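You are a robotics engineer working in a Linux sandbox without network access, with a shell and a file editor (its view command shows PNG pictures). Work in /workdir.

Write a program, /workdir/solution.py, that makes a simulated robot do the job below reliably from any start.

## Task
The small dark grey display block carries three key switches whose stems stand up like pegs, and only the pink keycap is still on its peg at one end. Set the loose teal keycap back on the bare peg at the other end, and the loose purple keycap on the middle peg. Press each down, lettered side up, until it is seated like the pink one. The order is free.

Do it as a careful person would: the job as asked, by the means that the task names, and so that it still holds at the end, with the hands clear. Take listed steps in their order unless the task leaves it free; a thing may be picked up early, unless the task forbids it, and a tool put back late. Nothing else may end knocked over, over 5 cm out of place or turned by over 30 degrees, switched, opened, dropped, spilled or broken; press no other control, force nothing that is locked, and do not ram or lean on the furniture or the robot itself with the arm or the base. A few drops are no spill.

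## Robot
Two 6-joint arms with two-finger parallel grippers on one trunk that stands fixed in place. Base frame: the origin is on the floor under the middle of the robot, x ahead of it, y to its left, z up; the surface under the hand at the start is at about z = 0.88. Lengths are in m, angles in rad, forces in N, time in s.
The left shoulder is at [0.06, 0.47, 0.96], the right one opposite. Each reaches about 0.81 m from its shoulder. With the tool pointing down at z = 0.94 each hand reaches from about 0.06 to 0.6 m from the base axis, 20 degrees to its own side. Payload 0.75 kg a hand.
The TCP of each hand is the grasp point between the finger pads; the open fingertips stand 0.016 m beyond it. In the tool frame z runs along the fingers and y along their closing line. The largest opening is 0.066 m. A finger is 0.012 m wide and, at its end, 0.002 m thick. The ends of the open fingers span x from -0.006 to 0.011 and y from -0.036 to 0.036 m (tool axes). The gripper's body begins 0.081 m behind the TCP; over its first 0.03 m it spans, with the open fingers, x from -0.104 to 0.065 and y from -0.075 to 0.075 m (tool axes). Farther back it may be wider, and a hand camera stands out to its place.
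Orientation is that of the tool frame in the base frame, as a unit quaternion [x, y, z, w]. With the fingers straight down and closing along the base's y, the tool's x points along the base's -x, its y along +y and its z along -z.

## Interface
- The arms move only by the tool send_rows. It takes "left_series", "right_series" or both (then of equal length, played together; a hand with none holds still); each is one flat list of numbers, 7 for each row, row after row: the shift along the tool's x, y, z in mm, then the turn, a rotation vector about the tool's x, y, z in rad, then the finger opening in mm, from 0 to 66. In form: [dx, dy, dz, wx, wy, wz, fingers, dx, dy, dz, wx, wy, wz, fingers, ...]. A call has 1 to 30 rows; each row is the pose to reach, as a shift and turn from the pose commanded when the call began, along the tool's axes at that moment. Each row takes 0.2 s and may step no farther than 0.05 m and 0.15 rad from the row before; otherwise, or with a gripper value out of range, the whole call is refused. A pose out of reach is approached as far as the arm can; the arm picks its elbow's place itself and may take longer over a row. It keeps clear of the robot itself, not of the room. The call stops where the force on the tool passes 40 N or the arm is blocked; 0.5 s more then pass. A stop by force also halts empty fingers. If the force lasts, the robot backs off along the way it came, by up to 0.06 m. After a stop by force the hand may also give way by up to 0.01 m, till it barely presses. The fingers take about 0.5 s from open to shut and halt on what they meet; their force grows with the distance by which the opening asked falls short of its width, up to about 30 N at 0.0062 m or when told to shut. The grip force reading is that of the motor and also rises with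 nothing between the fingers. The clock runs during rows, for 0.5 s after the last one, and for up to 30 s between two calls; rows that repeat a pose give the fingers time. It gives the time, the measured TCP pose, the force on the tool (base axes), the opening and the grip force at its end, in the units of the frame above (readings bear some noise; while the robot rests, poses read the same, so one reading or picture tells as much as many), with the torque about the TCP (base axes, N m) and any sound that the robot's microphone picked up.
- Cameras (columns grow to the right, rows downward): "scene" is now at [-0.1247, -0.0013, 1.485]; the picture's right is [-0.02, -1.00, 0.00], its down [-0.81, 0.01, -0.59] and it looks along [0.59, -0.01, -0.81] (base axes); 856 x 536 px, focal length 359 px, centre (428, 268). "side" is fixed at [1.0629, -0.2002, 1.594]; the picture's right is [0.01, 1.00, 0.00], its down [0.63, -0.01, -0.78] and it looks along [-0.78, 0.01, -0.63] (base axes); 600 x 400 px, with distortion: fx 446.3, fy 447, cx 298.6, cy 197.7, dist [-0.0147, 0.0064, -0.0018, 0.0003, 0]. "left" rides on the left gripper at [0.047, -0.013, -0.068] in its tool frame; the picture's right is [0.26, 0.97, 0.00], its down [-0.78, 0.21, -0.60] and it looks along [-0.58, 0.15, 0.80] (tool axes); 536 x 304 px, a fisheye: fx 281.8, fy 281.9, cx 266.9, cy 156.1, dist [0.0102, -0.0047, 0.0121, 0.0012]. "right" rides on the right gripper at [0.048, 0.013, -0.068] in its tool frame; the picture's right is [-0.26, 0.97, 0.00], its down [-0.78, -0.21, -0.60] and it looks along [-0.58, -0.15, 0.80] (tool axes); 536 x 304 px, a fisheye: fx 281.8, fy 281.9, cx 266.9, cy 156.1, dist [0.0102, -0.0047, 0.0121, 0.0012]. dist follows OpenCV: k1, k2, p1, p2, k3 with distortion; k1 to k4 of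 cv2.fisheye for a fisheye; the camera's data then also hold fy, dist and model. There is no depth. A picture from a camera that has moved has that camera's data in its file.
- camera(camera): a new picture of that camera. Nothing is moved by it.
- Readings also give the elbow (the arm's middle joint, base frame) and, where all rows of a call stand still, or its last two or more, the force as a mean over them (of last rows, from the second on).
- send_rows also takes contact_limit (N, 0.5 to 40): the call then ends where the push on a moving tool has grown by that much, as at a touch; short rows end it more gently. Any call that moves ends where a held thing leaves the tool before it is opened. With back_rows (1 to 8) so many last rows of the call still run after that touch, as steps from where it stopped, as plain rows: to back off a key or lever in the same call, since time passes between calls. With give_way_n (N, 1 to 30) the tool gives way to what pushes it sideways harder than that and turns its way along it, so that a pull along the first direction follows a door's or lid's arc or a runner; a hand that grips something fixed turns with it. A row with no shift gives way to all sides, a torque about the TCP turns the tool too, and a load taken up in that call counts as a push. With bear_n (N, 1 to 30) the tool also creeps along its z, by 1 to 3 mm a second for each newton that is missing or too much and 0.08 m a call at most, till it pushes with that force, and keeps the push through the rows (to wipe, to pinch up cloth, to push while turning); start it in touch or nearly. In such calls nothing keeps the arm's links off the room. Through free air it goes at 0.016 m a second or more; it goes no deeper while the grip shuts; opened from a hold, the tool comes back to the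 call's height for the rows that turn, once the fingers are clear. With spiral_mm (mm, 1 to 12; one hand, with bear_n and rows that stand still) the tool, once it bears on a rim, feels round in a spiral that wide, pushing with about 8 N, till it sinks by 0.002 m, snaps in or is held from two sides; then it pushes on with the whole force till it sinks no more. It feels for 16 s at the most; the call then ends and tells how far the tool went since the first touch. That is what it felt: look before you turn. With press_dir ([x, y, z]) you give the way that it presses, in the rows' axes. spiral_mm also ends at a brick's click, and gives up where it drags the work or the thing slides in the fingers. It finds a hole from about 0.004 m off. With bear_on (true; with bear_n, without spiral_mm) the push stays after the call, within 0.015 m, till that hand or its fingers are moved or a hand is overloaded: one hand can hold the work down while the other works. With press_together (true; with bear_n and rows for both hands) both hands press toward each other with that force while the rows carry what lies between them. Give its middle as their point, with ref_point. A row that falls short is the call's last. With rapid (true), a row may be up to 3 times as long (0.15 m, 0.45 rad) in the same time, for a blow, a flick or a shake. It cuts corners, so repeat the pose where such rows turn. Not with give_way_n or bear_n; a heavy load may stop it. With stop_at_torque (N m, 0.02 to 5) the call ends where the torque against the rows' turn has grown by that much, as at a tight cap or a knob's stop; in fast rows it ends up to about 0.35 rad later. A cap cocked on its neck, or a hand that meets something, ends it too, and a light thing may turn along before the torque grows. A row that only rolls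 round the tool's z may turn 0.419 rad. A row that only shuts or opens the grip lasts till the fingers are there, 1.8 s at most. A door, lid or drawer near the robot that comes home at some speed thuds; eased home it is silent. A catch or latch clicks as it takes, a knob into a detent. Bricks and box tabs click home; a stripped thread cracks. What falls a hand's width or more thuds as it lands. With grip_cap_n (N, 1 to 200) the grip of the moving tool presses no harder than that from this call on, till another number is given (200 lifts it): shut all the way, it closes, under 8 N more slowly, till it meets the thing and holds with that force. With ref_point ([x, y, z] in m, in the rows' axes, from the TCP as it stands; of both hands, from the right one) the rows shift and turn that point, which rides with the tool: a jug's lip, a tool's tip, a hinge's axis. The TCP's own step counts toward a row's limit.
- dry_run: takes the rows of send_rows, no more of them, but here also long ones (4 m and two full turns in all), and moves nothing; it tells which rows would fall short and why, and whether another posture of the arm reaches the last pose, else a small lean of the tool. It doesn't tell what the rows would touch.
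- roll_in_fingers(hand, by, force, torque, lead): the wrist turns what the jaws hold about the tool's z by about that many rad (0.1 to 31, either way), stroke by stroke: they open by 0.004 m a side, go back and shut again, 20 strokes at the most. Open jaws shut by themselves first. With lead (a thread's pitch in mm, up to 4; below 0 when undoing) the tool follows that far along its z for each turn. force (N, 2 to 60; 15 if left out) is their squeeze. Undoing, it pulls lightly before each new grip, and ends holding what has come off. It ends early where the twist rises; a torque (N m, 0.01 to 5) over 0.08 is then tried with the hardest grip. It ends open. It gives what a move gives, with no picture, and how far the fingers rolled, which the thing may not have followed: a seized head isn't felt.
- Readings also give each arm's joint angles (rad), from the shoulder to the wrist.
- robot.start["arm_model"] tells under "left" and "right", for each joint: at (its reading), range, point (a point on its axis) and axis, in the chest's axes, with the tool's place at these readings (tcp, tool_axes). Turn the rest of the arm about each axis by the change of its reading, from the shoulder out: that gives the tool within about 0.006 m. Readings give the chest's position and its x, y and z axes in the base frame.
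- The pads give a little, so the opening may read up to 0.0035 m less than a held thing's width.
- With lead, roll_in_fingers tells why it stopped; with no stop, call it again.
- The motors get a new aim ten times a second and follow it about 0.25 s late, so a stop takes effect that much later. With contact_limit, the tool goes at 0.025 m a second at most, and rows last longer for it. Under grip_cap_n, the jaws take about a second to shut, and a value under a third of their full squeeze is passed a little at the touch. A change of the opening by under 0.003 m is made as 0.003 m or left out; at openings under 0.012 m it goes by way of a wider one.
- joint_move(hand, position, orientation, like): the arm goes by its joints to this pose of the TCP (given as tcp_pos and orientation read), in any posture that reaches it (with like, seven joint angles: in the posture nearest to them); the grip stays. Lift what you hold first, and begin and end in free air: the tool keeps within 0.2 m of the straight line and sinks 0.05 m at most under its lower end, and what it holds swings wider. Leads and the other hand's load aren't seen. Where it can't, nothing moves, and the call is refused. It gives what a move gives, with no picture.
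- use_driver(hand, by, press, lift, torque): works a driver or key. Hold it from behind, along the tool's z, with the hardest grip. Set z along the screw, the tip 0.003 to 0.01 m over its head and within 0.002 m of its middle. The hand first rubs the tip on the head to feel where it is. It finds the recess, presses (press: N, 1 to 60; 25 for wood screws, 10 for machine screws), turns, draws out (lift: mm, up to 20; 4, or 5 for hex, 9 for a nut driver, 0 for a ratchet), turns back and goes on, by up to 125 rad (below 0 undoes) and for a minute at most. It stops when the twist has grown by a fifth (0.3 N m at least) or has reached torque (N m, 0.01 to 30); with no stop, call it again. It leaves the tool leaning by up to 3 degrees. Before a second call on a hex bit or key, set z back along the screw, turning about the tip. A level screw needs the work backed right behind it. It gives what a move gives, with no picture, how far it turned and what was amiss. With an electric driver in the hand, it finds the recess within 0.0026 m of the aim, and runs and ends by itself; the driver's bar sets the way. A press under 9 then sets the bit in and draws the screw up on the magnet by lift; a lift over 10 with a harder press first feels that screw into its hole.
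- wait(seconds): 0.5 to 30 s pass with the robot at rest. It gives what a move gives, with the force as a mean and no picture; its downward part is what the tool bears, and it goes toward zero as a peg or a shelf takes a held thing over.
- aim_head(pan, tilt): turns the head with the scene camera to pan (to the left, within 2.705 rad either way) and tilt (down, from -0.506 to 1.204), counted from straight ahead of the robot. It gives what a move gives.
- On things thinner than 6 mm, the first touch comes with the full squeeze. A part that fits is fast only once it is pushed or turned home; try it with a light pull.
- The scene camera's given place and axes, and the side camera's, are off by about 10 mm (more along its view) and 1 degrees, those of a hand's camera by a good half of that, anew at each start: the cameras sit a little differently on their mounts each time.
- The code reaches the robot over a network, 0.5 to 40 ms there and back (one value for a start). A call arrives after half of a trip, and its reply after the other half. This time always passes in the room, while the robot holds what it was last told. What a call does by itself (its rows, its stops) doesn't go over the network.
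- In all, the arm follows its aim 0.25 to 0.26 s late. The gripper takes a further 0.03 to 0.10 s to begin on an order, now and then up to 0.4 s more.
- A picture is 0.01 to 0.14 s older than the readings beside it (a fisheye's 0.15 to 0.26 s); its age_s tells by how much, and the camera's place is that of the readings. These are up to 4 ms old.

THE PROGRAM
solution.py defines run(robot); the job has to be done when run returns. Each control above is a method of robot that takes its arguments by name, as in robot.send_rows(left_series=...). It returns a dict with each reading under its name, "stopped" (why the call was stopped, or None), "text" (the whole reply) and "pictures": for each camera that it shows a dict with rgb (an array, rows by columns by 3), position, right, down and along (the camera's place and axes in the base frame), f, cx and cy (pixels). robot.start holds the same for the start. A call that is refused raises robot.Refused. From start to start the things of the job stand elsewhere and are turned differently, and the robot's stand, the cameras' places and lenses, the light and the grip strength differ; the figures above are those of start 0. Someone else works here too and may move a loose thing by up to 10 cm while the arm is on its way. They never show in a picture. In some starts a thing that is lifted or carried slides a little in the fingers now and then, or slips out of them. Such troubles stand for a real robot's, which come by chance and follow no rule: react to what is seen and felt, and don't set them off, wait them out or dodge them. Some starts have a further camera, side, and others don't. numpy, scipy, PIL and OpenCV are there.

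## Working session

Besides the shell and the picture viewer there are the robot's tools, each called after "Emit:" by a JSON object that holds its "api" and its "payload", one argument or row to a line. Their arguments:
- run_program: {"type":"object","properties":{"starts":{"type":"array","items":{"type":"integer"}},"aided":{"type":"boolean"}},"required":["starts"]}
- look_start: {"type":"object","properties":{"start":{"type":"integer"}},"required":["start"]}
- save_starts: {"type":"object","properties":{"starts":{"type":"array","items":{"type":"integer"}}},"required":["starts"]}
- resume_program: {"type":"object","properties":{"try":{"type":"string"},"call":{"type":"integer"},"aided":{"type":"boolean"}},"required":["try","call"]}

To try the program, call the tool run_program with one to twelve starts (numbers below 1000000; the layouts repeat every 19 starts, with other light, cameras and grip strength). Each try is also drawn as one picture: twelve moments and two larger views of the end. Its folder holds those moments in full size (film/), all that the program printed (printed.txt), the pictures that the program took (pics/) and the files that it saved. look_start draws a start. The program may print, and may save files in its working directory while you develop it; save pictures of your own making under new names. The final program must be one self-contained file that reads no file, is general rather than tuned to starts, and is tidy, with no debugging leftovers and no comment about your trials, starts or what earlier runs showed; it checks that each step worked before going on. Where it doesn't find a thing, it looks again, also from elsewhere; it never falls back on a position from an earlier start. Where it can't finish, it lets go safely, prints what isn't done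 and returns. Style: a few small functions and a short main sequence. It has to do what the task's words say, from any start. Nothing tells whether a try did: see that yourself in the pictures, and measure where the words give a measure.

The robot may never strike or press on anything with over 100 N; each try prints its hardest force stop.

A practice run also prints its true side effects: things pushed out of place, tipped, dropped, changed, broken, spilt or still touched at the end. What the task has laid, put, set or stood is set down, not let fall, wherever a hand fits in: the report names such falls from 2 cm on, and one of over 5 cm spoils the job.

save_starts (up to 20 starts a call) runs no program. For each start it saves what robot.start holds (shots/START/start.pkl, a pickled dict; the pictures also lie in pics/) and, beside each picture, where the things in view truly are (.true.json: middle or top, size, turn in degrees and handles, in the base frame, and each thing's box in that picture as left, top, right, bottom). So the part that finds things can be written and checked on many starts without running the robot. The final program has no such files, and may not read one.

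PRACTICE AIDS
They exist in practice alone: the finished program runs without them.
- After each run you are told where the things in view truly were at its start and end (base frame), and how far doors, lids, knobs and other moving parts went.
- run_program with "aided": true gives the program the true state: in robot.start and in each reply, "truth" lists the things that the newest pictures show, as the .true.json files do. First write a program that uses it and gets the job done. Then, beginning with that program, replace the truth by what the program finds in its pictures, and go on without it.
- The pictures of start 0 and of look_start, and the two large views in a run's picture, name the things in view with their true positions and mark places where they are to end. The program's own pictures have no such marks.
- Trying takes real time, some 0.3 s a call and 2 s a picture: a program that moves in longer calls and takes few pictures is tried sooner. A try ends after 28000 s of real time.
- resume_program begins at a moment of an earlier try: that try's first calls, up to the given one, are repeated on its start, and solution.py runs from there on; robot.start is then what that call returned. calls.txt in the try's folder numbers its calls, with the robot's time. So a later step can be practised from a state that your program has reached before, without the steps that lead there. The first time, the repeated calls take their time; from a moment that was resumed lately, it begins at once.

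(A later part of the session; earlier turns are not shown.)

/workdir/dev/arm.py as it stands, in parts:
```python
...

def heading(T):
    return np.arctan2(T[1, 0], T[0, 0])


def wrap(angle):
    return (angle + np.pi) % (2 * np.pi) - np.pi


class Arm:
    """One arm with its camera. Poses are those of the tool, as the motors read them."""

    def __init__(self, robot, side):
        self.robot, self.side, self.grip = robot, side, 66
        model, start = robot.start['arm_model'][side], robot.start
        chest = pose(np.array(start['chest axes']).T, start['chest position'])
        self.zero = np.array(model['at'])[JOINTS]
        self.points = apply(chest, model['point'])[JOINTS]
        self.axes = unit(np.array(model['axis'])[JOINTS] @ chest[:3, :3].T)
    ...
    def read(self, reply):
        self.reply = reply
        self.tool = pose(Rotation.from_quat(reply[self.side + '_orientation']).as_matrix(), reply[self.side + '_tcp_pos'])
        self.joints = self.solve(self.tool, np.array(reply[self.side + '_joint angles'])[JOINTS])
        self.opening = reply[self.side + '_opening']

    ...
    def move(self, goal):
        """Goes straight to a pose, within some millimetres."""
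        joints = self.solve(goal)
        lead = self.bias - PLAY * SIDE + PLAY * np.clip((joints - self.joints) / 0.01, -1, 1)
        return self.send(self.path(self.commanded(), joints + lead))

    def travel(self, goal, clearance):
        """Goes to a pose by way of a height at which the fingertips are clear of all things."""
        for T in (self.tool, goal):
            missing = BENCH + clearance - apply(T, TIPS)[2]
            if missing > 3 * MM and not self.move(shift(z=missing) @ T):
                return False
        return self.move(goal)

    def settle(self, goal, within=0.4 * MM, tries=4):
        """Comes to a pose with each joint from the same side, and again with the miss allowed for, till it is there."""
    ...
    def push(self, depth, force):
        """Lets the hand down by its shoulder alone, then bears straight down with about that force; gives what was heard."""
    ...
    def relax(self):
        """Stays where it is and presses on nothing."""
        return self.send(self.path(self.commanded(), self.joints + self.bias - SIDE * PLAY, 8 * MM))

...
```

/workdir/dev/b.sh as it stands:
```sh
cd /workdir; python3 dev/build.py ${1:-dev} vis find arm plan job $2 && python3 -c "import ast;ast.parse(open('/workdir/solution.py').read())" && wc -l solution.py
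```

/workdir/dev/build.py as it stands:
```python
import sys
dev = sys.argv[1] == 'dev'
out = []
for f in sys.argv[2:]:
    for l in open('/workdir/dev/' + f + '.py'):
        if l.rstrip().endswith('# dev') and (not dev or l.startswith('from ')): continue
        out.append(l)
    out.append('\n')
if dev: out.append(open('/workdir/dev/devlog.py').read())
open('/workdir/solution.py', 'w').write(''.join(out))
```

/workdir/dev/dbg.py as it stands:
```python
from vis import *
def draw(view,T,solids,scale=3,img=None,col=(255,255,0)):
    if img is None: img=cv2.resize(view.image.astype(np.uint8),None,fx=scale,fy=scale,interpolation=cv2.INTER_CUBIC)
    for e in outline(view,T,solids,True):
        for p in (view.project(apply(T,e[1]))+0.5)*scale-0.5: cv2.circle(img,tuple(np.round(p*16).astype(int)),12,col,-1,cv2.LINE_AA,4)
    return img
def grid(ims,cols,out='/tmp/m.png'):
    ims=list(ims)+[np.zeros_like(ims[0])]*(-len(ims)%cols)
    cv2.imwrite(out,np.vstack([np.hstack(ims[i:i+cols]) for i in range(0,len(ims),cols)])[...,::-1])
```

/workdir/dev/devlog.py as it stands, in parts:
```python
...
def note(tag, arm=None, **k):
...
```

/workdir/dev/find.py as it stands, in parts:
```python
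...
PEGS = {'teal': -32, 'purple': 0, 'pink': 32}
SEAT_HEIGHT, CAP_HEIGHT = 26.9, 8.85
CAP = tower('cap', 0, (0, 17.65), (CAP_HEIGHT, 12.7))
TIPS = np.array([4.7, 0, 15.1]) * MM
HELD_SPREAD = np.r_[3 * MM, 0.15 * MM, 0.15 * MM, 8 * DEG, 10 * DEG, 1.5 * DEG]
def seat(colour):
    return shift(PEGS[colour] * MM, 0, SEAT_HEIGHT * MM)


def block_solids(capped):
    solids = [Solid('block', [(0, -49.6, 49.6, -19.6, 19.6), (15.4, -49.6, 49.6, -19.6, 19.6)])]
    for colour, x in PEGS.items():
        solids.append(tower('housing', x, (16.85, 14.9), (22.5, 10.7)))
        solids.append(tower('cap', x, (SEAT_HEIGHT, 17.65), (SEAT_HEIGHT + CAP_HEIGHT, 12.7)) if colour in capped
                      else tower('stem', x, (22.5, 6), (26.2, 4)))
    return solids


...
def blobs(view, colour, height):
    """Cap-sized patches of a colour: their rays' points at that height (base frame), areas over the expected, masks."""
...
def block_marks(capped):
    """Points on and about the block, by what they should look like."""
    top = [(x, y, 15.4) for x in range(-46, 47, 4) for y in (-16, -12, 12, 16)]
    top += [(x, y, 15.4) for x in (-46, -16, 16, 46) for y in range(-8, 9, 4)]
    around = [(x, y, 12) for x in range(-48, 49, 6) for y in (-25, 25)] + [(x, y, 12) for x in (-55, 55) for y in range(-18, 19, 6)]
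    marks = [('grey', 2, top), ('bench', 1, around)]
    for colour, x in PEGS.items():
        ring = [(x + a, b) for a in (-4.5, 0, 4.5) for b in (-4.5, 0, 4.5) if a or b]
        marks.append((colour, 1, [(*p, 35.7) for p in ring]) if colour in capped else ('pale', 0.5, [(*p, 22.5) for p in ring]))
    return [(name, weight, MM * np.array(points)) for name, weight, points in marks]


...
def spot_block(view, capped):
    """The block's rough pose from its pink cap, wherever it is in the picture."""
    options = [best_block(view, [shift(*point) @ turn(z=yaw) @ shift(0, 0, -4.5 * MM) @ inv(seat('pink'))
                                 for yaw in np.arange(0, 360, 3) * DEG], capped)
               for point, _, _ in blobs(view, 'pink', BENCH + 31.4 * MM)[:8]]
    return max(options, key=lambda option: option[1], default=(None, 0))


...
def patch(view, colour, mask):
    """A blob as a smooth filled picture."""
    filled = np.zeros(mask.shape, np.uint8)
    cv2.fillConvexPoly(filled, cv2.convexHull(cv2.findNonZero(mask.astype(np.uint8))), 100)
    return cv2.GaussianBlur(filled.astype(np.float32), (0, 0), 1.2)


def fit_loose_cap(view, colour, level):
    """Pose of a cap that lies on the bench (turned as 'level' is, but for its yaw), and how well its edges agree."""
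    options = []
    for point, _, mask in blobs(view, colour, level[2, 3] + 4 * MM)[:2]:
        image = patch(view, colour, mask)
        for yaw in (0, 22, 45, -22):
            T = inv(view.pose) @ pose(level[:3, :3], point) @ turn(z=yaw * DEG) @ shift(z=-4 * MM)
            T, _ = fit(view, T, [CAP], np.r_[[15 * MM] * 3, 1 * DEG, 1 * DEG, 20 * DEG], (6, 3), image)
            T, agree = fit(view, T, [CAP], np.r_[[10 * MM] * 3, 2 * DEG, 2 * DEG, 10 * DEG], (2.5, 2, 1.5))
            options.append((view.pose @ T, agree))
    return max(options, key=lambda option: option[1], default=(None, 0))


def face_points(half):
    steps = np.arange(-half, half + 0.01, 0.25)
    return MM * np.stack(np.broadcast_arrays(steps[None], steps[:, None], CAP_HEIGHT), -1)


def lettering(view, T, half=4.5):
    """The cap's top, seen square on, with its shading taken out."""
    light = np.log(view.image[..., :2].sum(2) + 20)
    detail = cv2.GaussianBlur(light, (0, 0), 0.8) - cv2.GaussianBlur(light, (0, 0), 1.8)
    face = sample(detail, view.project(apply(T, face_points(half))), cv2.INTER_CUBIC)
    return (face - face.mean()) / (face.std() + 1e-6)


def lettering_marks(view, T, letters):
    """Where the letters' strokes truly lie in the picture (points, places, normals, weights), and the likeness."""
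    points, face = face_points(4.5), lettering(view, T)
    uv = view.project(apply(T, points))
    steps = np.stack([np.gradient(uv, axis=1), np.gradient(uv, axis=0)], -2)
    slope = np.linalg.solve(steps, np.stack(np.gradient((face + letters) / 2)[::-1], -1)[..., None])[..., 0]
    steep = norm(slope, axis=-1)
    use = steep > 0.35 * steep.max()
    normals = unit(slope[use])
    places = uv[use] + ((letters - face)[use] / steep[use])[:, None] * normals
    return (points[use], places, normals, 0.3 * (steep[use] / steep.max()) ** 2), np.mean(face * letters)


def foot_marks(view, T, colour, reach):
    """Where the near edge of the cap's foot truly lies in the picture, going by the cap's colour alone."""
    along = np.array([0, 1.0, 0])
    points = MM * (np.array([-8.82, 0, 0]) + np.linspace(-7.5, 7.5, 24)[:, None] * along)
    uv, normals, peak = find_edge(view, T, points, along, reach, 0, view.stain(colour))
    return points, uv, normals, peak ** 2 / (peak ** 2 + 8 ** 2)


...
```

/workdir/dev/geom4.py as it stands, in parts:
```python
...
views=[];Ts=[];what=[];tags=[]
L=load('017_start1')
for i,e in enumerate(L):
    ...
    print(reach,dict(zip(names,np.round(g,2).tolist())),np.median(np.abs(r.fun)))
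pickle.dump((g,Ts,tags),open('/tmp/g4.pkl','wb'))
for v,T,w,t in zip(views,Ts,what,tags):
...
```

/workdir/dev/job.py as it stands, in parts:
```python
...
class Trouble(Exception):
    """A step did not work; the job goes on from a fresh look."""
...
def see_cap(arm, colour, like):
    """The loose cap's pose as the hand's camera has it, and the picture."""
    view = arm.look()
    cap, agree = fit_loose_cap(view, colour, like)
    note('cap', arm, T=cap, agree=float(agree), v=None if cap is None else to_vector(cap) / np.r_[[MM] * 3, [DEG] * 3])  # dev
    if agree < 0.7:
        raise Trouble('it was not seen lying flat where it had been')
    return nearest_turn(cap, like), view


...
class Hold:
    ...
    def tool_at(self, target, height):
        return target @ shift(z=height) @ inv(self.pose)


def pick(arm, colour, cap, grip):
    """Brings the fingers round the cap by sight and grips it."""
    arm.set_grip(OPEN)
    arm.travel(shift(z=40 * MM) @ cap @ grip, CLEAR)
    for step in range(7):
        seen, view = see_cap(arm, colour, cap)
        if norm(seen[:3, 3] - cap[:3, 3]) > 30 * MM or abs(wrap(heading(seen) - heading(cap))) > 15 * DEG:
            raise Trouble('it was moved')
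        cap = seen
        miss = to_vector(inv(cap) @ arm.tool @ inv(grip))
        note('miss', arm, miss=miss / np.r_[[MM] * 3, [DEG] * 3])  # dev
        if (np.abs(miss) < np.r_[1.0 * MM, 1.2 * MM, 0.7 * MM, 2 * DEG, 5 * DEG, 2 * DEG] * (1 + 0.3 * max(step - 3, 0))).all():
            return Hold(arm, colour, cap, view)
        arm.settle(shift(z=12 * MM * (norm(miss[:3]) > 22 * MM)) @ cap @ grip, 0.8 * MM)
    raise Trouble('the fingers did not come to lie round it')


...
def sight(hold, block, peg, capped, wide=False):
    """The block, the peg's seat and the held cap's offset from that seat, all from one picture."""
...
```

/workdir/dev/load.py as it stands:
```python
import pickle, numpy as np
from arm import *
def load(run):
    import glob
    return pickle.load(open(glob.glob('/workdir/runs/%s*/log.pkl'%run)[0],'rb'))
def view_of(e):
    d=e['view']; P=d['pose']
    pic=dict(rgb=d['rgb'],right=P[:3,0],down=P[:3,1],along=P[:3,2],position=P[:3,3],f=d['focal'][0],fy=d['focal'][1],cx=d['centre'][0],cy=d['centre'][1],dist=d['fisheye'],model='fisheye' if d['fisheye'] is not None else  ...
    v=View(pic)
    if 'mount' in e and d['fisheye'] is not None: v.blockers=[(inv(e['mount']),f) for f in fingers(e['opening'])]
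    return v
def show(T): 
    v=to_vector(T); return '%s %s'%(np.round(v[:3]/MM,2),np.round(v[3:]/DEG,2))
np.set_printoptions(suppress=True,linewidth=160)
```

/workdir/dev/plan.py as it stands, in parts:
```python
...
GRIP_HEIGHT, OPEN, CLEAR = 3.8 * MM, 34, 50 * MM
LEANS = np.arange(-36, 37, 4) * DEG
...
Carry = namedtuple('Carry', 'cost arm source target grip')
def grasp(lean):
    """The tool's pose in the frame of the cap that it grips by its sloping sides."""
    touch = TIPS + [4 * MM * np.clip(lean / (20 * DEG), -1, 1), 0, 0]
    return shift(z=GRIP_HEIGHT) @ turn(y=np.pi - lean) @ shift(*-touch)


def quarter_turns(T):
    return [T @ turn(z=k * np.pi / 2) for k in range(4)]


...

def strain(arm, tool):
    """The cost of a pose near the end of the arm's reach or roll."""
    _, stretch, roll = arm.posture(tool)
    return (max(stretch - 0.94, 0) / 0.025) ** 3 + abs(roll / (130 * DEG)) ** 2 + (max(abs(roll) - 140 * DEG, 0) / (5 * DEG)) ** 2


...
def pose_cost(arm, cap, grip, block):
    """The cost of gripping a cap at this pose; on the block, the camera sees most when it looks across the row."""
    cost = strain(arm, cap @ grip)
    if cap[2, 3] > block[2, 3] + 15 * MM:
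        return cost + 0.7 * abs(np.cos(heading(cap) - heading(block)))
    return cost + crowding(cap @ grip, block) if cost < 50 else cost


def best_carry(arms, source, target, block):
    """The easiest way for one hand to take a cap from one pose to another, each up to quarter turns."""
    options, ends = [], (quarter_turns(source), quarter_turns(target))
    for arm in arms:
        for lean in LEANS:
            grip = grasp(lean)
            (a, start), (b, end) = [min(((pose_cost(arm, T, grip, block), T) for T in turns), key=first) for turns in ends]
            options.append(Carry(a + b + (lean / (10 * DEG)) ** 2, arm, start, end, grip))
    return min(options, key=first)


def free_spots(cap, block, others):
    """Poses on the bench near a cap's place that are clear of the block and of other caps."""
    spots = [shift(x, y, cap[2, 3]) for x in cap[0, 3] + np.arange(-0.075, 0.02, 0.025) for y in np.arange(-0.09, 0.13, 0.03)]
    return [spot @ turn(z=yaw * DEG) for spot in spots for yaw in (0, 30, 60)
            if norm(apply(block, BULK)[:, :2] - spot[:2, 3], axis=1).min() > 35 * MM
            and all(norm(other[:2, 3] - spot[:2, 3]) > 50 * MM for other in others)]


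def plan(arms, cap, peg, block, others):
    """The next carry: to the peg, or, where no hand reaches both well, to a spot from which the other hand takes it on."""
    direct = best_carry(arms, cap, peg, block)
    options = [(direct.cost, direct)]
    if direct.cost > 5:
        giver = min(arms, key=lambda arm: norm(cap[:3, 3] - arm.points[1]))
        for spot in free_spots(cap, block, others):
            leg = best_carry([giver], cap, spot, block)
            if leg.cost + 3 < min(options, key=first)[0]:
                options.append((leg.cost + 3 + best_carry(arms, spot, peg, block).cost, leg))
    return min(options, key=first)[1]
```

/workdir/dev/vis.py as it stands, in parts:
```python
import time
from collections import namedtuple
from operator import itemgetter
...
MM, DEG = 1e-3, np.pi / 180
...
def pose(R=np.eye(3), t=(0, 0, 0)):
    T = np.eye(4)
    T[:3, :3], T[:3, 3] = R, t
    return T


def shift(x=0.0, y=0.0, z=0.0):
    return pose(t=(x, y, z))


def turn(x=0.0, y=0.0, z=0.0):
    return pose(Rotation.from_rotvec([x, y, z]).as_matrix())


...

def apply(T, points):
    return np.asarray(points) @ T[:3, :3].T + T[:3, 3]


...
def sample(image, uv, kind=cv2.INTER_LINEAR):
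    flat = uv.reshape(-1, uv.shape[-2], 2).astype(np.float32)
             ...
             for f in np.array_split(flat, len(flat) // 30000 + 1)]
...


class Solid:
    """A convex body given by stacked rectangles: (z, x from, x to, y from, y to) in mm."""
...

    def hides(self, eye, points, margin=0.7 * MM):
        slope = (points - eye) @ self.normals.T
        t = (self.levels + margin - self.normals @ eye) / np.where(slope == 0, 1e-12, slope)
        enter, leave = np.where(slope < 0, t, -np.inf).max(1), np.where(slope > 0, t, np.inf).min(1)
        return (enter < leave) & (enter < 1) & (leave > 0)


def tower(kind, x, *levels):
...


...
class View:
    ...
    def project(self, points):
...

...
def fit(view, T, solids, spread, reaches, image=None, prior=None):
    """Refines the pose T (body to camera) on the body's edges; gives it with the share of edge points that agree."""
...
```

View /tmp/m.png

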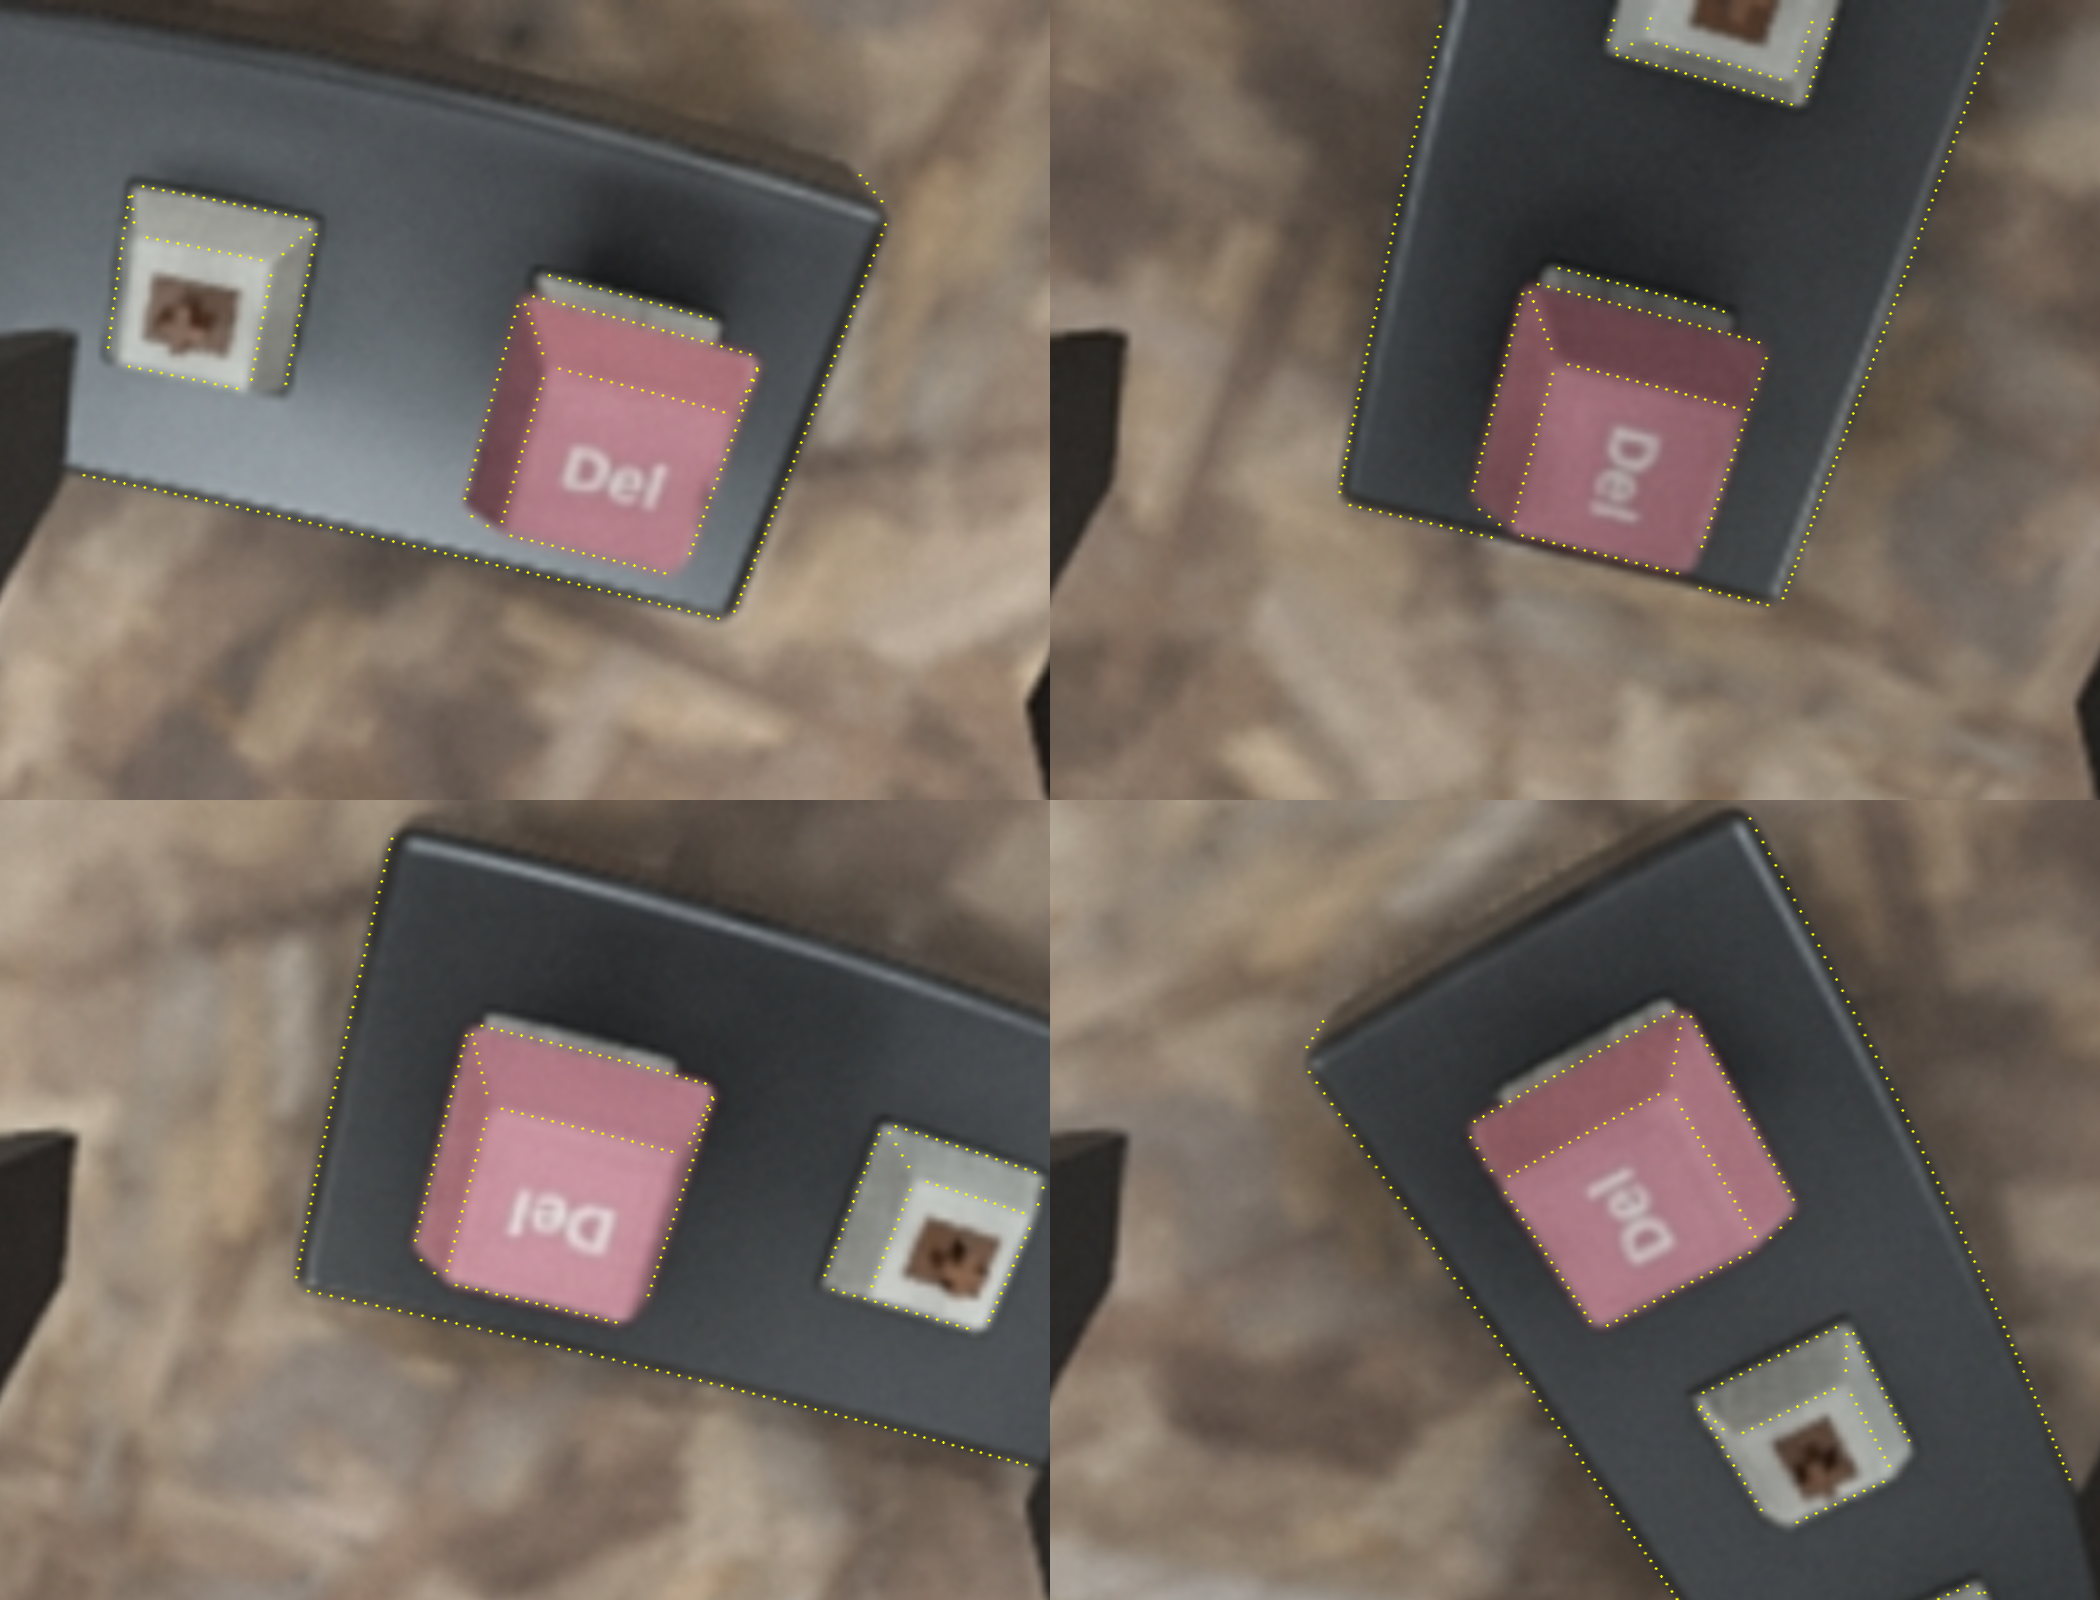

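```bash
cd /workdir/dev && cat t14.py; cat > t20.py <<'E'
from load import *
from dbg import *
import pickle, find
g,Ts,tags=pickle.load(open('/tmp/g4.pkl','rb')); L=load('017_start1')
ims=[]
for c in ('teal','purple'):
    acc=[]
    for T,t in zip(Ts,tags):
        if t[1]==c and t[0]!=13:
            v=view_of(L[t[0]]); s=np.arange(-6,6.01,.05)
            P=MM*np.stack(np.broadcast_arrays(0.66-s[:,None],-s[None],8.15),-1)
            acc.append(sample(v.image.mean(2),v.project(apply(T,P)),cv2.INTER_CUBIC))
    a=np.mean([(x-x.mean())/x.std() for x in acc],0); a=(255*(a-a.min())/np.ptp(a)).astype(np.uint8)
    ys,xs=np.nonzero(a>130); print(c,'across',s[xs.min()],s[xs.max()],'down',s[ys.min()],s[ys.max()])
    ims.append(cv2.cvtColor(a,cv2.COLOR_GRAY2RGB))
    im=np.zeros((241,241),np.uint8); cv2.putText(im,{'teal':'Tab','purple':'Fn'}[c],(20,160),0,3.5,255,14); ims.append(cv2.cvtColor(im,cv2.COLOR_GRAY2RGB))
grid(ims,4)
E
python3 t20.py
```

```text
from load import *
from plan import *
import json,glob,time
for s in range(19):
    st=pickle.load(open('/workdir/shots/%d/start.pkl'%s,'rb'))
    class R: start=st
    arms=[Arm(R,'left'),Arm(R,'right')]
    th=[t for f in glob.glob('/workdir/shots/%d/pics/*.true.json'%s) for t in json.load(open(f))['things']]
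    b=[t for t in th if 'display' in t['name']][0]
    P=lambda t:shift(*t['centre'][:2],BENCH)@turn(z=t['yaw']*DEG)
    caps=sorted([t for t in th if t['name']=='keycap' and t['centre'][2]<.886 and abs(t['centre'][1])<.3],key=lambda t:t['centre'][1])
    B=P(b); out='%2d blk %s %4d'%(s,b['centre'][:2],b['yaw'])
    for c,T in (('teal',P(caps[-1])),('purple',P(caps[0]))):
        out+=' | '
        for k in range(3):
            t=time.time(); p=plan(arms,T,B@seat(c),B,[]); t=time.time()-t
            lean=np.arcsin(p.grip[0,2])/DEG; ps=[p.arm.posture(x@p.grip) for x in (p.source,p.target)]
            out+=' %s c%.1f lean%.0f s%.3f/%.3f r%.0f/%.0f'%(p.arm.side[0],p.cost,lean,ps[0][1],ps[1][1],ps[0][2]/DEG,ps[1][2]/DEG)
            if p.target[2,3]>.89: out+=' along' if abs(np.cos(heading(p.target)-heading(B)))>.5 else ' across'; break
            out+=' ->%s (%.0fs)'%(np.round(p.target[:2,3],3),t); T=p.target
    print(out)
teal across -3.500000000000009 3.4999999999999662 down -1.6000000000000156 1.4999999999999734
purple across -3.450000000000009 3.3999999999999666 down -2.300000000000013 1.899999999999972
```

View /tmp/m.png

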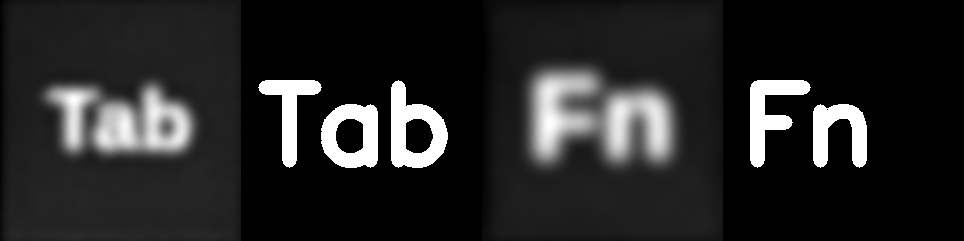

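```bash
cd /workdir/dev && python3 - <<'E'
p='find.py'; s=open(p).read()
s=s.replace("""SEAT_HEIGHT, CAP_HEIGHT = 26.9, 8.85
CAP = tower('cap', 0, (0, 17.65), (CAP_HEIGHT, 12.7))
""","""LEGENDS = {'teal': ('Tab', 7.0, 3.3), 'purple': ('Fn', 6.9, 4.3)}
SEAT_HEIGHT, CAP_HEIGHT, TOP_SHIFT = 27.05, 8.15, 0.66
CAP = Solid('cap', [(0, -8.85, 8.85, -8.85, 8.85), (CAP_HEIGHT, TOP_SHIFT - 6.45, TOP_SHIFT + 6.45, -6.45, 6.45)])
""")
s=s.replace("""    return shift(PEGS[colour] * MM, 0, SEAT_HEIGHT * MM)
""","""    \"\"\"A seated cap's pose on the block; a cap's x points to the top of its letters.\"\"\"
    return shift(PEGS[colour] * MM, 0, SEAT_HEIGHT * MM) @ turn(z=np.pi / 2)
""")
s=s.replace("(15.4, -49.6, 49.6, -19.6, 19.6)","(14.7, -49.6, 49.6, -19.6, 19.6)")
s=s.replace("""        solids.append(tower('housing', x, (16.85, 14.9), (22.5, 10.7)))
        solids.append(tower('cap', x, (SEAT_HEIGHT, 17.65), (SEAT_HEIGHT + CAP_HEIGHT, 12.7)) if colour in capped
                      else tower('stem', x, (22.5, 6), (26.2, 4)))
""","""        solids.append(tower('housing', x, (16.85, 14.95), (22.3, 10.6)))
        solids.append(CAP.placed(seat(colour)) if colour in capped else tower('stem', x, (22.3, 6), (26.2, 4)))
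""")
s=s.replace("15.4)","14.7)").replace("(*p, 35.7)","(*p, 35.2)").replace("(*p, 22.5)","(*p, 22.3)")
s=s.replace("""[shift(*point) @ turn(z=yaw) @ shift(0, 0, -4.5 * MM) @ inv(seat('pink'))""","""[shift(*point) @ turn(z=yaw) @ shift(z=-4.5 * MM) @ inv(seat('pink'))""")
old=s[s.index("def fit_loose_cap"):s.index("def face_points")]
s=s.replace(old,"")
s=s.replace("def lettering_marks",'''def legend(colour):
    """The word on a cap, drawn as 'lettering' shows it."""
    word, width, height = LEGENDS[colour]
    ink = cv2.putText(np.zeros((160, 300), np.uint8), word, (20, 120), cv2.FONT_HERSHEY_SIMPLEX, 3.5, 255, 15)
    x, y, w, h = cv2.boundingRect(ink)
    points = face_points(4.5)[..., :2] / MM
    uv = np.stack([x + w * (0.5 - points[..., 1] / width), y + h * (0.5 - points[..., 0] / height)], -1)
    face = sample(cv2.GaussianBlur(ink.astype(np.float32), (0, 0), 4), uv)
    return cv2.GaussianBlur(face, (0, 0), 1.2) - cv2.GaussianBlur(face, (0, 0), 3)


def read_legend(view, T, colour):
    """The quarter turn of this pose at which the cap's word reads the right way up, and how clearly it does."""
    options = [(cv2.matchTemplate(lettering(view, option @ shift(TOP_SHIFT * MM), 6), legend(colour), cv2.TM_CCOEFF_NORMED).max(), option)
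               for option in quarter_turns(T)]
    return max(options, key=first)[::-1]


def fit_loose_cap(view, colour, level):
    """Pose of a cap that lies on the bench (tilted as 'level' is), how well its edges agree and how clear its word is."""
    options = []
    for point, _, mask in blobs(view, colour, level[2, 3] + 4 * MM)[:2]:
        image = patch(view, colour, mask)
        for yaw in (0, 22, 45, -22):
            T = inv(view.pose) @ pose(level[:3, :3], point) @ turn(z=yaw * DEG) @ shift(z=-4 * MM)
            T, _ = fit(view, T, [CAP], np.r_[[15 * MM] * 3, 1 * DEG, 1 * DEG, 20 * DEG], (6, 3), image)
            T, clear = read_legend(view, T, colour)
            T, agree = fit(view, T, [CAP], np.r_[[10 * MM] * 3, 2 * DEG, 2 * DEG, 10 * DEG], (3, 2.5, 2, 1.5))
            options.append((view.pose @ T, agree, clear))
    return max(options, key=lambda option: option[1] + option[2], default=(None, 0, 0))


def lettering_marks''')
s=s.replace("np.array([-8.82, 0, 0])","np.array([-8.85, 0, 0])")
open(p,'w').write(s)
p='vis.py'; s=open(p).read()
s=s.replace("import time\n","import copy\nimport time\n")
s=s.replace("""    def hides(self""","""    def placed(self, T):
        other = copy.copy(self)
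        other.corners, other.middles, other.normals = apply(T, self.corners), apply(T, self.middles), self.normals @ T[:3, :3].T
        other.levels = self.levels + other.normals @ T[:3, 3]
        return other

    def hides(self""")
s=s.replace("""def apply(T""","""def heading(T):
    return np.arctan2(T[1, 0], T[0, 0])


def wrap(angle):
    return (angle + np.pi) % (2 * np.pi) - np.pi


def quarter_turns(T):
    return [T @ turn(z=k * np.pi / 2) for k in range(4)]


def nearest_turn(T, like):
    return min(quarter_turns(T), key=lambda option: abs(wrap(heading(option) - heading(like))))


def apply(T""")
open(p,'w').write(s)
p='arm.py'; s=open(p).read()
s=s[:s.index("def heading")]+s[s.index("class Arm"):]
open(p,'w').write(s)
p='plan.py'; s=open(p).read()
s=s[:s.index("def quarter_turns")]+s[s.index("def strain"):]
open(p,'w').write(s)
E
cat > t21.py <<'E'
from load import *
import time
for run in ('017_start1','014_start0','014_start3','013_start0','012_start1'):
    L=load(run); out=[]
    for i,e in enumerate(L):
        if (e['tag']=='shot' and e['what']!='block') or e['tag']=='cap':
            v=view_of(L[i-1]); c=e.get('what') or ('teal' if e['T'][1,3]>.1 else 'purple')
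            t=time.time(); T,a,cl=fit_loose_cap(v,c,nearest_turn(e['T'],np.eye(4))@turn(z=np.pi/2*(i%4))); t=time.time()-t
            C=inv(v.pose)@T
            sc=[cv2.matchTemplate(lettering(v,o@shift(TOP_SHIFT*MM),6),legend(c),cv2.TM_CCOEFF_NORMED).max() for o in quarter_turns(C)]
            out.append('%s d%.0f y%.0f a%.2f c%.2f [%.2f %.2f]'%(c[0],norm(C[:3,3])/MM,heading(T)/DEG,a,cl,sc[0],max(sc[1:])))
    print(run,t,' | '.join(out[:30]))
E
python3 t21.py
```

```text
017_start1 0.4176802635192871 t d146 y1 a0.95 c0.71 [0.68 0.36] | t d107 y1 a0.95 c0.85 [0.87 0.42] | t d95 y0 a0.93 c0.88 [0.85 0.41] | t d105 y1 a0.96 c0.87 [0.84 0.37] | t d94 y0 a0.96 c0.85 [0.85 0.40] | t d106 y0 a0.90 c0.88 [0.87 0.39] | t d95 y0 a0.91 c0.87 [0.89 0.40] | t d105 y1 a0.96 c0.88 [0.88 0.41] | t d94 y0 a0.96 c0.89 [0.88 0.41] | t d104 y1 a0.92 c0.87 [0.87 0.42] | t d94 y1 a0.93 c0.89 [0.89 0.41] | t d103 y1 a0.96 c0.87 [0.88 0.40] | t d93 y1 a0.96 c0.86 [0.88 0.41] | t d104 y1 a0.91 c0.85 [0.87 0.41] | t d93 y-0 a0.90 c0.86 [0.85 0.40] | p d150 y1 a0.90 c0.69 [0.69 0.36] | p d112 y1 a0.94 c0.86 [0.85 0.46] | p d99 y1 a0.94 c0.88 [0.86 0.49] | p d111 y1 a0.85 c0.86 [0.85 0.46] | p d99 y1 a0.89 c0.90 [0.87 0.48] | p d109 y1 a0.97 c0.84 [0.87 0.43] | p d100 y1 a0.91 c0.88 [0.88 0.43] | p d110 y1 a0.92 c0.87 [0.87 0.39] | p d100 y1 a0.95 c0.86 [0.87 0.37] | p d108 y1 a0.92 c0.84 [0.86 0.37] | p d100 y1 a0.95 c0.88 [0.88 0.35] | p d111 y1 a0.88 c0.85 [0.87 0.44] | p d99 y1 a0.88 c0.87 [0.87 0.46] | p d108 y0 a0.95 c0.88 [0.87 0.47] | p d100 y1 a0.95 c0.89 [0.89 0.48]
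014_start0 0.23524713516235352 t d139 y-4 a0.96 c0.82 [0.80 0.37] | t d124 y-5 a0.93 c0.82 [0.81 0.42] | t d95 y-5 a0.91 c0.83 [0.84 0.41] | t d88 y-5 a0.97 c0.84 [0.87 0.43] | t d89 y-5 a0.95 c0.84 [0.85 0.44] | t d89 y-5 a0.94 c0.82 [0.85 0.43] | t d89 y-5 a0.95 c0.84 [0.87 0.44] | p d132 y3 a0.71 c0.87 [0.57 0.48] | p d128 y-3 a1.00 c0.76 [0.85 0.43] | p d98 y-3 a0.81 c0.87 [0.86 0.40] | p d86 y-4 a0.86 c0.87 [0.87 0.43]
014_start3 0.3745102882385254 t d144 y-3 a0.90 c0.71 [0.71 0.37] | t d138 y-4 a0.93 c0.71 [0.70 0.38] | t d106 y-3 a0.88 c0.81 [0.83 0.39] | t d96 y-4 a0.89 c0.82 [0.85 0.40]
013_start0 0.22272133827209473 t d140 y-4 a0.98 c0.79 [0.77 0.40] | t d129 y-4 a0.95 c0.79 [0.82 0.40] | t d99 y-5 a0.91 c0.84 [0.86 0.42] | t d90 y-5 a0.92 c0.81 [0.83 0.41] | t d89 y-5 a0.89 c0.84 [0.85 0.40] | t d89 y-5 a0.89 c0.83 [0.83 0.42] | t d90 y-5 a0.94 c0.85 [0.88 0.41] | t d120 y-4 a0.95 c0.84 [0.85 0.39] | t d126 y-4 a0.92 c0.84 [0.84 0.42] | t d100 y-5 a0.91 c0.84 [0.84 0.40] | t d91 y-5 a0.94 c0.85 [0.84 0.43] | t d88 y-5 a0.88 c0.81 [0.83 0.44] | t d88 y-5 a0.87 c0.85 [0.84 0.41] | t d91 y-5 a0.91 c0.86 [0.86 0.41] | t d90 y-5 a0.94 c0.79 [0.85 0.42] | t d119 y-4 a0.94 c0.86 [0.85 0.40] | t d123 y-4 a0.94 c0.83 [0.81 0.39] | t d96 y-5 a0.90 c0.86 [0.85 0.43] | t d88 y-5 a0.91 c0.81 [0.86 0.43] | t d88 y-5 a0.95 c0.79 [0.85 0.42] | t d89 y-6 a0.94 c0.82 [0.85 0.44] | t d115 y-6 a0.90 c0.81 [0.82 0.41] | t d121 y-5 a0.93 c0.84 [0.83 0.43] | t d95 y-6 a0.93 c0.87 [0.83 0.39] | t d87 y-6 a0.94 c0.83 [0.84 0.43] | t d86 y-6 a0.92 c0.84 [0.84 0.43] | t d87 y-6 a0.95 c0.81 [0.84 0.44] | t d87 y-6 a0.89 c0.78 [0.85 0.43] | t d113 y-4 a0.92 c0.85 [0.84 0.42] | t d115 y-4 a0.93 c0.81 [0.82 0.43]
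012_start1 0.23694086074829102 t d148 y1 a0.95 c0.71 [0.69 0.35] | t d132 y1 a0.94 c0.81 [0.78 0.40] | t d103 y1 a0.94 c0.89 [0.88 0.42] | t d92 y1 a0.94 c0.89 [0.87 0.40]
```

```bash
cd /workdir/dev && python3 - <<'E'
p='find.py'; s=open(p).read()
s=s.replace("""            T, clear = read_legend(view, T, colour)
            T, agree = fit(view, T, [CAP], np.r_[[10 * MM] * 3, 2 * DEG, 2 * DEG, 10 * DEG], (3, 2.5, 2, 1.5))
""","""            T, _ = read_legend(view, T, colour)
            T, agree = fit(view, T, [CAP], np.r_[[10 * MM] * 3, 2 * DEG, 2 * DEG, 10 * DEG], (2.5, 2, 2, 1.5))
            T, clear = read_legend(view, T, colour)
""")
open(p,'w').write(s)
p='plan.py'; s=open(p).read()
a=s.index("def best_carry"); b=s.index("def free_spots")
s=s[:a]+'''def best_carry(arms, source, target, block):
    """The easiest way for one hand to take a cap from one pose to another; both are given as that hand faces the cap."""
    options = []
    for arm in arms:
        for start, end in zip(quarter_turns(source), quarter_turns(target)):
            for lean in LEANS:
                grip = grasp(lean)
                cost = pose_cost(arm, start, grip, block) + pose_cost(arm, end, grip, block) + (lean / (10 * DEG)) ** 2
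                options.append(Carry(cost, arm, start, end, grip))
    return min(options, key=first)


'''+s[b:]
s=s.replace("for yaw in (0, 30, 60)","for yaw in range(0, 360, 45)")
s=s.replace("""        giver = min(arms, key=lambda arm: norm(cap[:3, 3] - arm.points[1]))
""","").replace("best_carry([giver], cap","best_carry(arms, cap")
open(p,'w').write(s)
E
sed -i "s/P(caps\[-1\])),/P(caps[-1])@turn(z=np.pi\/2)),/; s/P(caps\[0\])))/P(caps[0])@turn(z=np.pi\/2)))/" t14.py; sed -i "s/out+=' ->%s (%.0fs)'%(np.round(p.target\[:2,3\],3),t); T=p.target/out+=' [direct %.1f] ->%s (%.0fs)'%(best_carry(arms,T,B@seat(c),B).cost,np.round(p.target[:2,3],3),t); T=p.target@inv(p.source)@T/" t14.py; time python3 t14.py
```

```text
 0 blk [0.481, 0.041]  -86 |  l c1.7 lean12 s0.766/0.950 r37/50 across |  l c6.7 lean20 s0.954/0.949 r-41/-45 along
 1 blk [0.319, 0.061]  -79 |  l c0.4 lean0 s0.810/0.801 r43/67 across |  r c3.2 lean12 s0.828/0.964 r41/39 along
 2 blk [0.308, 0.07] -149 |  l c0.1 lean0 s0.809/0.833 r43/-5 across |  r c3.5 lean16 s0.811/0.949 r43/-37 along
 3 blk [0.312, -0.003] -163 |  l c0.1 lean0 s0.809/0.944 r43/-14 across |  r c0.9 lean0 s0.882/0.923 r38/-44 along
 4 blk [0.478, 0.11]   67 |  l c1.5 lean4 s0.814/0.953 r-138/21 across |  r c0.2 lean0 s0.881/0.911 r-51/27 [direct 12.1] ->[0.305 0.   ] (10s) l c0.2 lean4 s0.891/0.936 r-28/18 across
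 5 blk [0.295, 0.033]  -64 |  l c0.6 lean0 s0.865/0.814 r47/87 across |  r c0.4 lean4 s0.805/0.945 r-48/-40 across
 6 blk [0.274, 0.002]  -33 |  l c0.9 lean0 s0.809/0.857 r-46/34 along |  r c0.2 lean0 s0.881/0.906 r-51/-9 across
 7 blk [0.274, 0.13]   83 |  l c1.0 lean0 s0.758/0.752 r38/-126 across |  l c2.5 lean-12 s0.952/0.762 r-119/46 across
 8 blk [0.281, 0.079]  106 |  l c0.7 lean0 s0.810/0.837 r43/-102 across |  r c3.6 lean-12 s0.934/0.955 r36/-139 along
 9 blk [0.431, 0.024]  -54 |  l c0.9 lean0 s0.866/0.953 r-42/-4 along |  r c4.3 lean20 s0.745/0.953 r-54/-19 across
10 blk [0.256, 0.084]  -79 |  l c0.4 lean0 s0.758/0.720 r38/72 across |  l c2.0 lean8 s0.961/0.729 r-34/-17 along
11 blk [0.299, 0.012]  -21 |  l c1.0 lean0 s0.757/0.864 r-51/44 along |  r c0.2 lean0 s0.944/0.937 r-54/5 across
12 blk [0.291, 0.029] -154 |  l c0.1 lean0 s0.809/0.877 r43/-5 across |  r c1.0 lean0 s0.882/0.954 r38/-39 along
13 blk [0.462, 0.068]  -58 |  l c0.4 lean0 s0.809/0.930 r43/76 across |  r c0.1 lean0 s0.882/0.911 r38/27 [direct 6.3] ->[0.305 0.   ] (8s) l c1.4 lean8 s0.871/0.941 r-29/-14 along
14 blk [0.364, 0.021]  -38 |  l c0.8 lean0 s0.866/0.895 r-42/19 along |  r c1.0 lean8 s0.791/0.954 r-50/-6 across
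15 blk [0.438, 0.04]  176 |  l c3.8 lean16 s0.805/0.965 r52/-51 across |  r c0.1 lean0 s0.821/0.931 r42/-15 [direct 7.8] ->[0.33 0.  ] (6s) l c1.1 lean8 s0.887/0.957 r16/-47 across
16 blk [0.273, 0.003]  178 |  l c0.2 lean0 s0.809/0.920 r43/-29 across |  r c1.0 lean0 s0.871/0.906 r128/22 across
17 blk [0.353, 0.072]  -88 |  l c0.3 lean0 s0.759/0.825 r38/53 across |  l c2.1 lean8 s0.961/0.830 r-34/-36 along
18 blk [0.346, 0.124]  -69 |  l c0.4 lean0 s0.758/0.746 r38/69 across |  l c2.0 lean8 s0.961/0.755 r-34/-20 along
real	0m32.172s
user	0m32.018s
sys	0m0.260s
```

```bash
cd /workdir/dev && python3 - <<'E'
p='job.py'; s=open(p).read()
s=s.replace("""    cap, agree = fit_loose_cap(view, colour, like)
    note('cap', arm, T=cap, agree=float(agree), v""","""    cap, agree, clear = fit_loose_cap(view, colour, like)
    note('cap', arm, T=cap, agree=float(agree), clear=float(clear), v""")
s=s.replace("    if agree < 0.7:\n        raise Trouble('it was not seen lying","    if agree < 0.6 or clear < 0.55:\n        raise Trouble('it was not seen lying")
s=s.replace("    return nearest_turn(cap, like), view\n","    return cap, view\n")
s=s.replace("""        seen, view = see_cap(arm, colour, cap)
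""","""        seen, view = see_cap(arm, colour, cap)
        seen = nearest_turn(seen, cap)
""")
open(p,'w').write(s)
E
cat > x8.py <<'E'
DIRS=iter([(1,0),(0,1)] if True else [])
def press_on(hold, block, peg, capped):
    arm = hold.arm
    a=np.array([(1,0),(0,1),(-1,0),(0,-1)])[(int(abs(arm.zero[0])*1000)+len(capped))%4]
    arm.travel(hold.tool_at(peg, 20 * MM), CLEAR)
    block, peg, miss = sight(hold, block, peg, capped, True)
    arm.settle(hold.tool_at(peg, 12 * MM), 1.5 * MM,2)
    block, peg, miss = sight(hold, block, peg, capped)
    for r in (3.5,2.7,2.0,1.5,1.0,0.5,0,0):
        offset=a*r*MM
        arm.settle(hold.tool_at(peg @ shift(*offset), 8*MM),0.6*MM,3)
        block, peg, m0 = sight(hold, block, peg, capped)
        h1 = arm.push(m0[2] , 2)
        block, peg, m1 = sight(hold, block, peg, capped)
        heard = arm.push(1 * MM, 16)
        block, peg, m2 = sight(hold, block, peg, capped)
        u=np.r_[[MM]*3,[DEG]*3]
        note('pressed', m0=(m0/u)[:3].round(1), m1=(m1/u).round(1),m2=(m2/u).round(1), h=(h1,heard),op=arm.opening/MM)
        if heard or h1:
            return block
        arm.relax()
        arm.move(shift(z=8 * MM) @ arm.tool)
        block, peg, miss = sight(hold, block, peg, capped)
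    raise Trouble('it did not snap on')
E
sh b.sh dev x8
```

```text
970 solution.py
```

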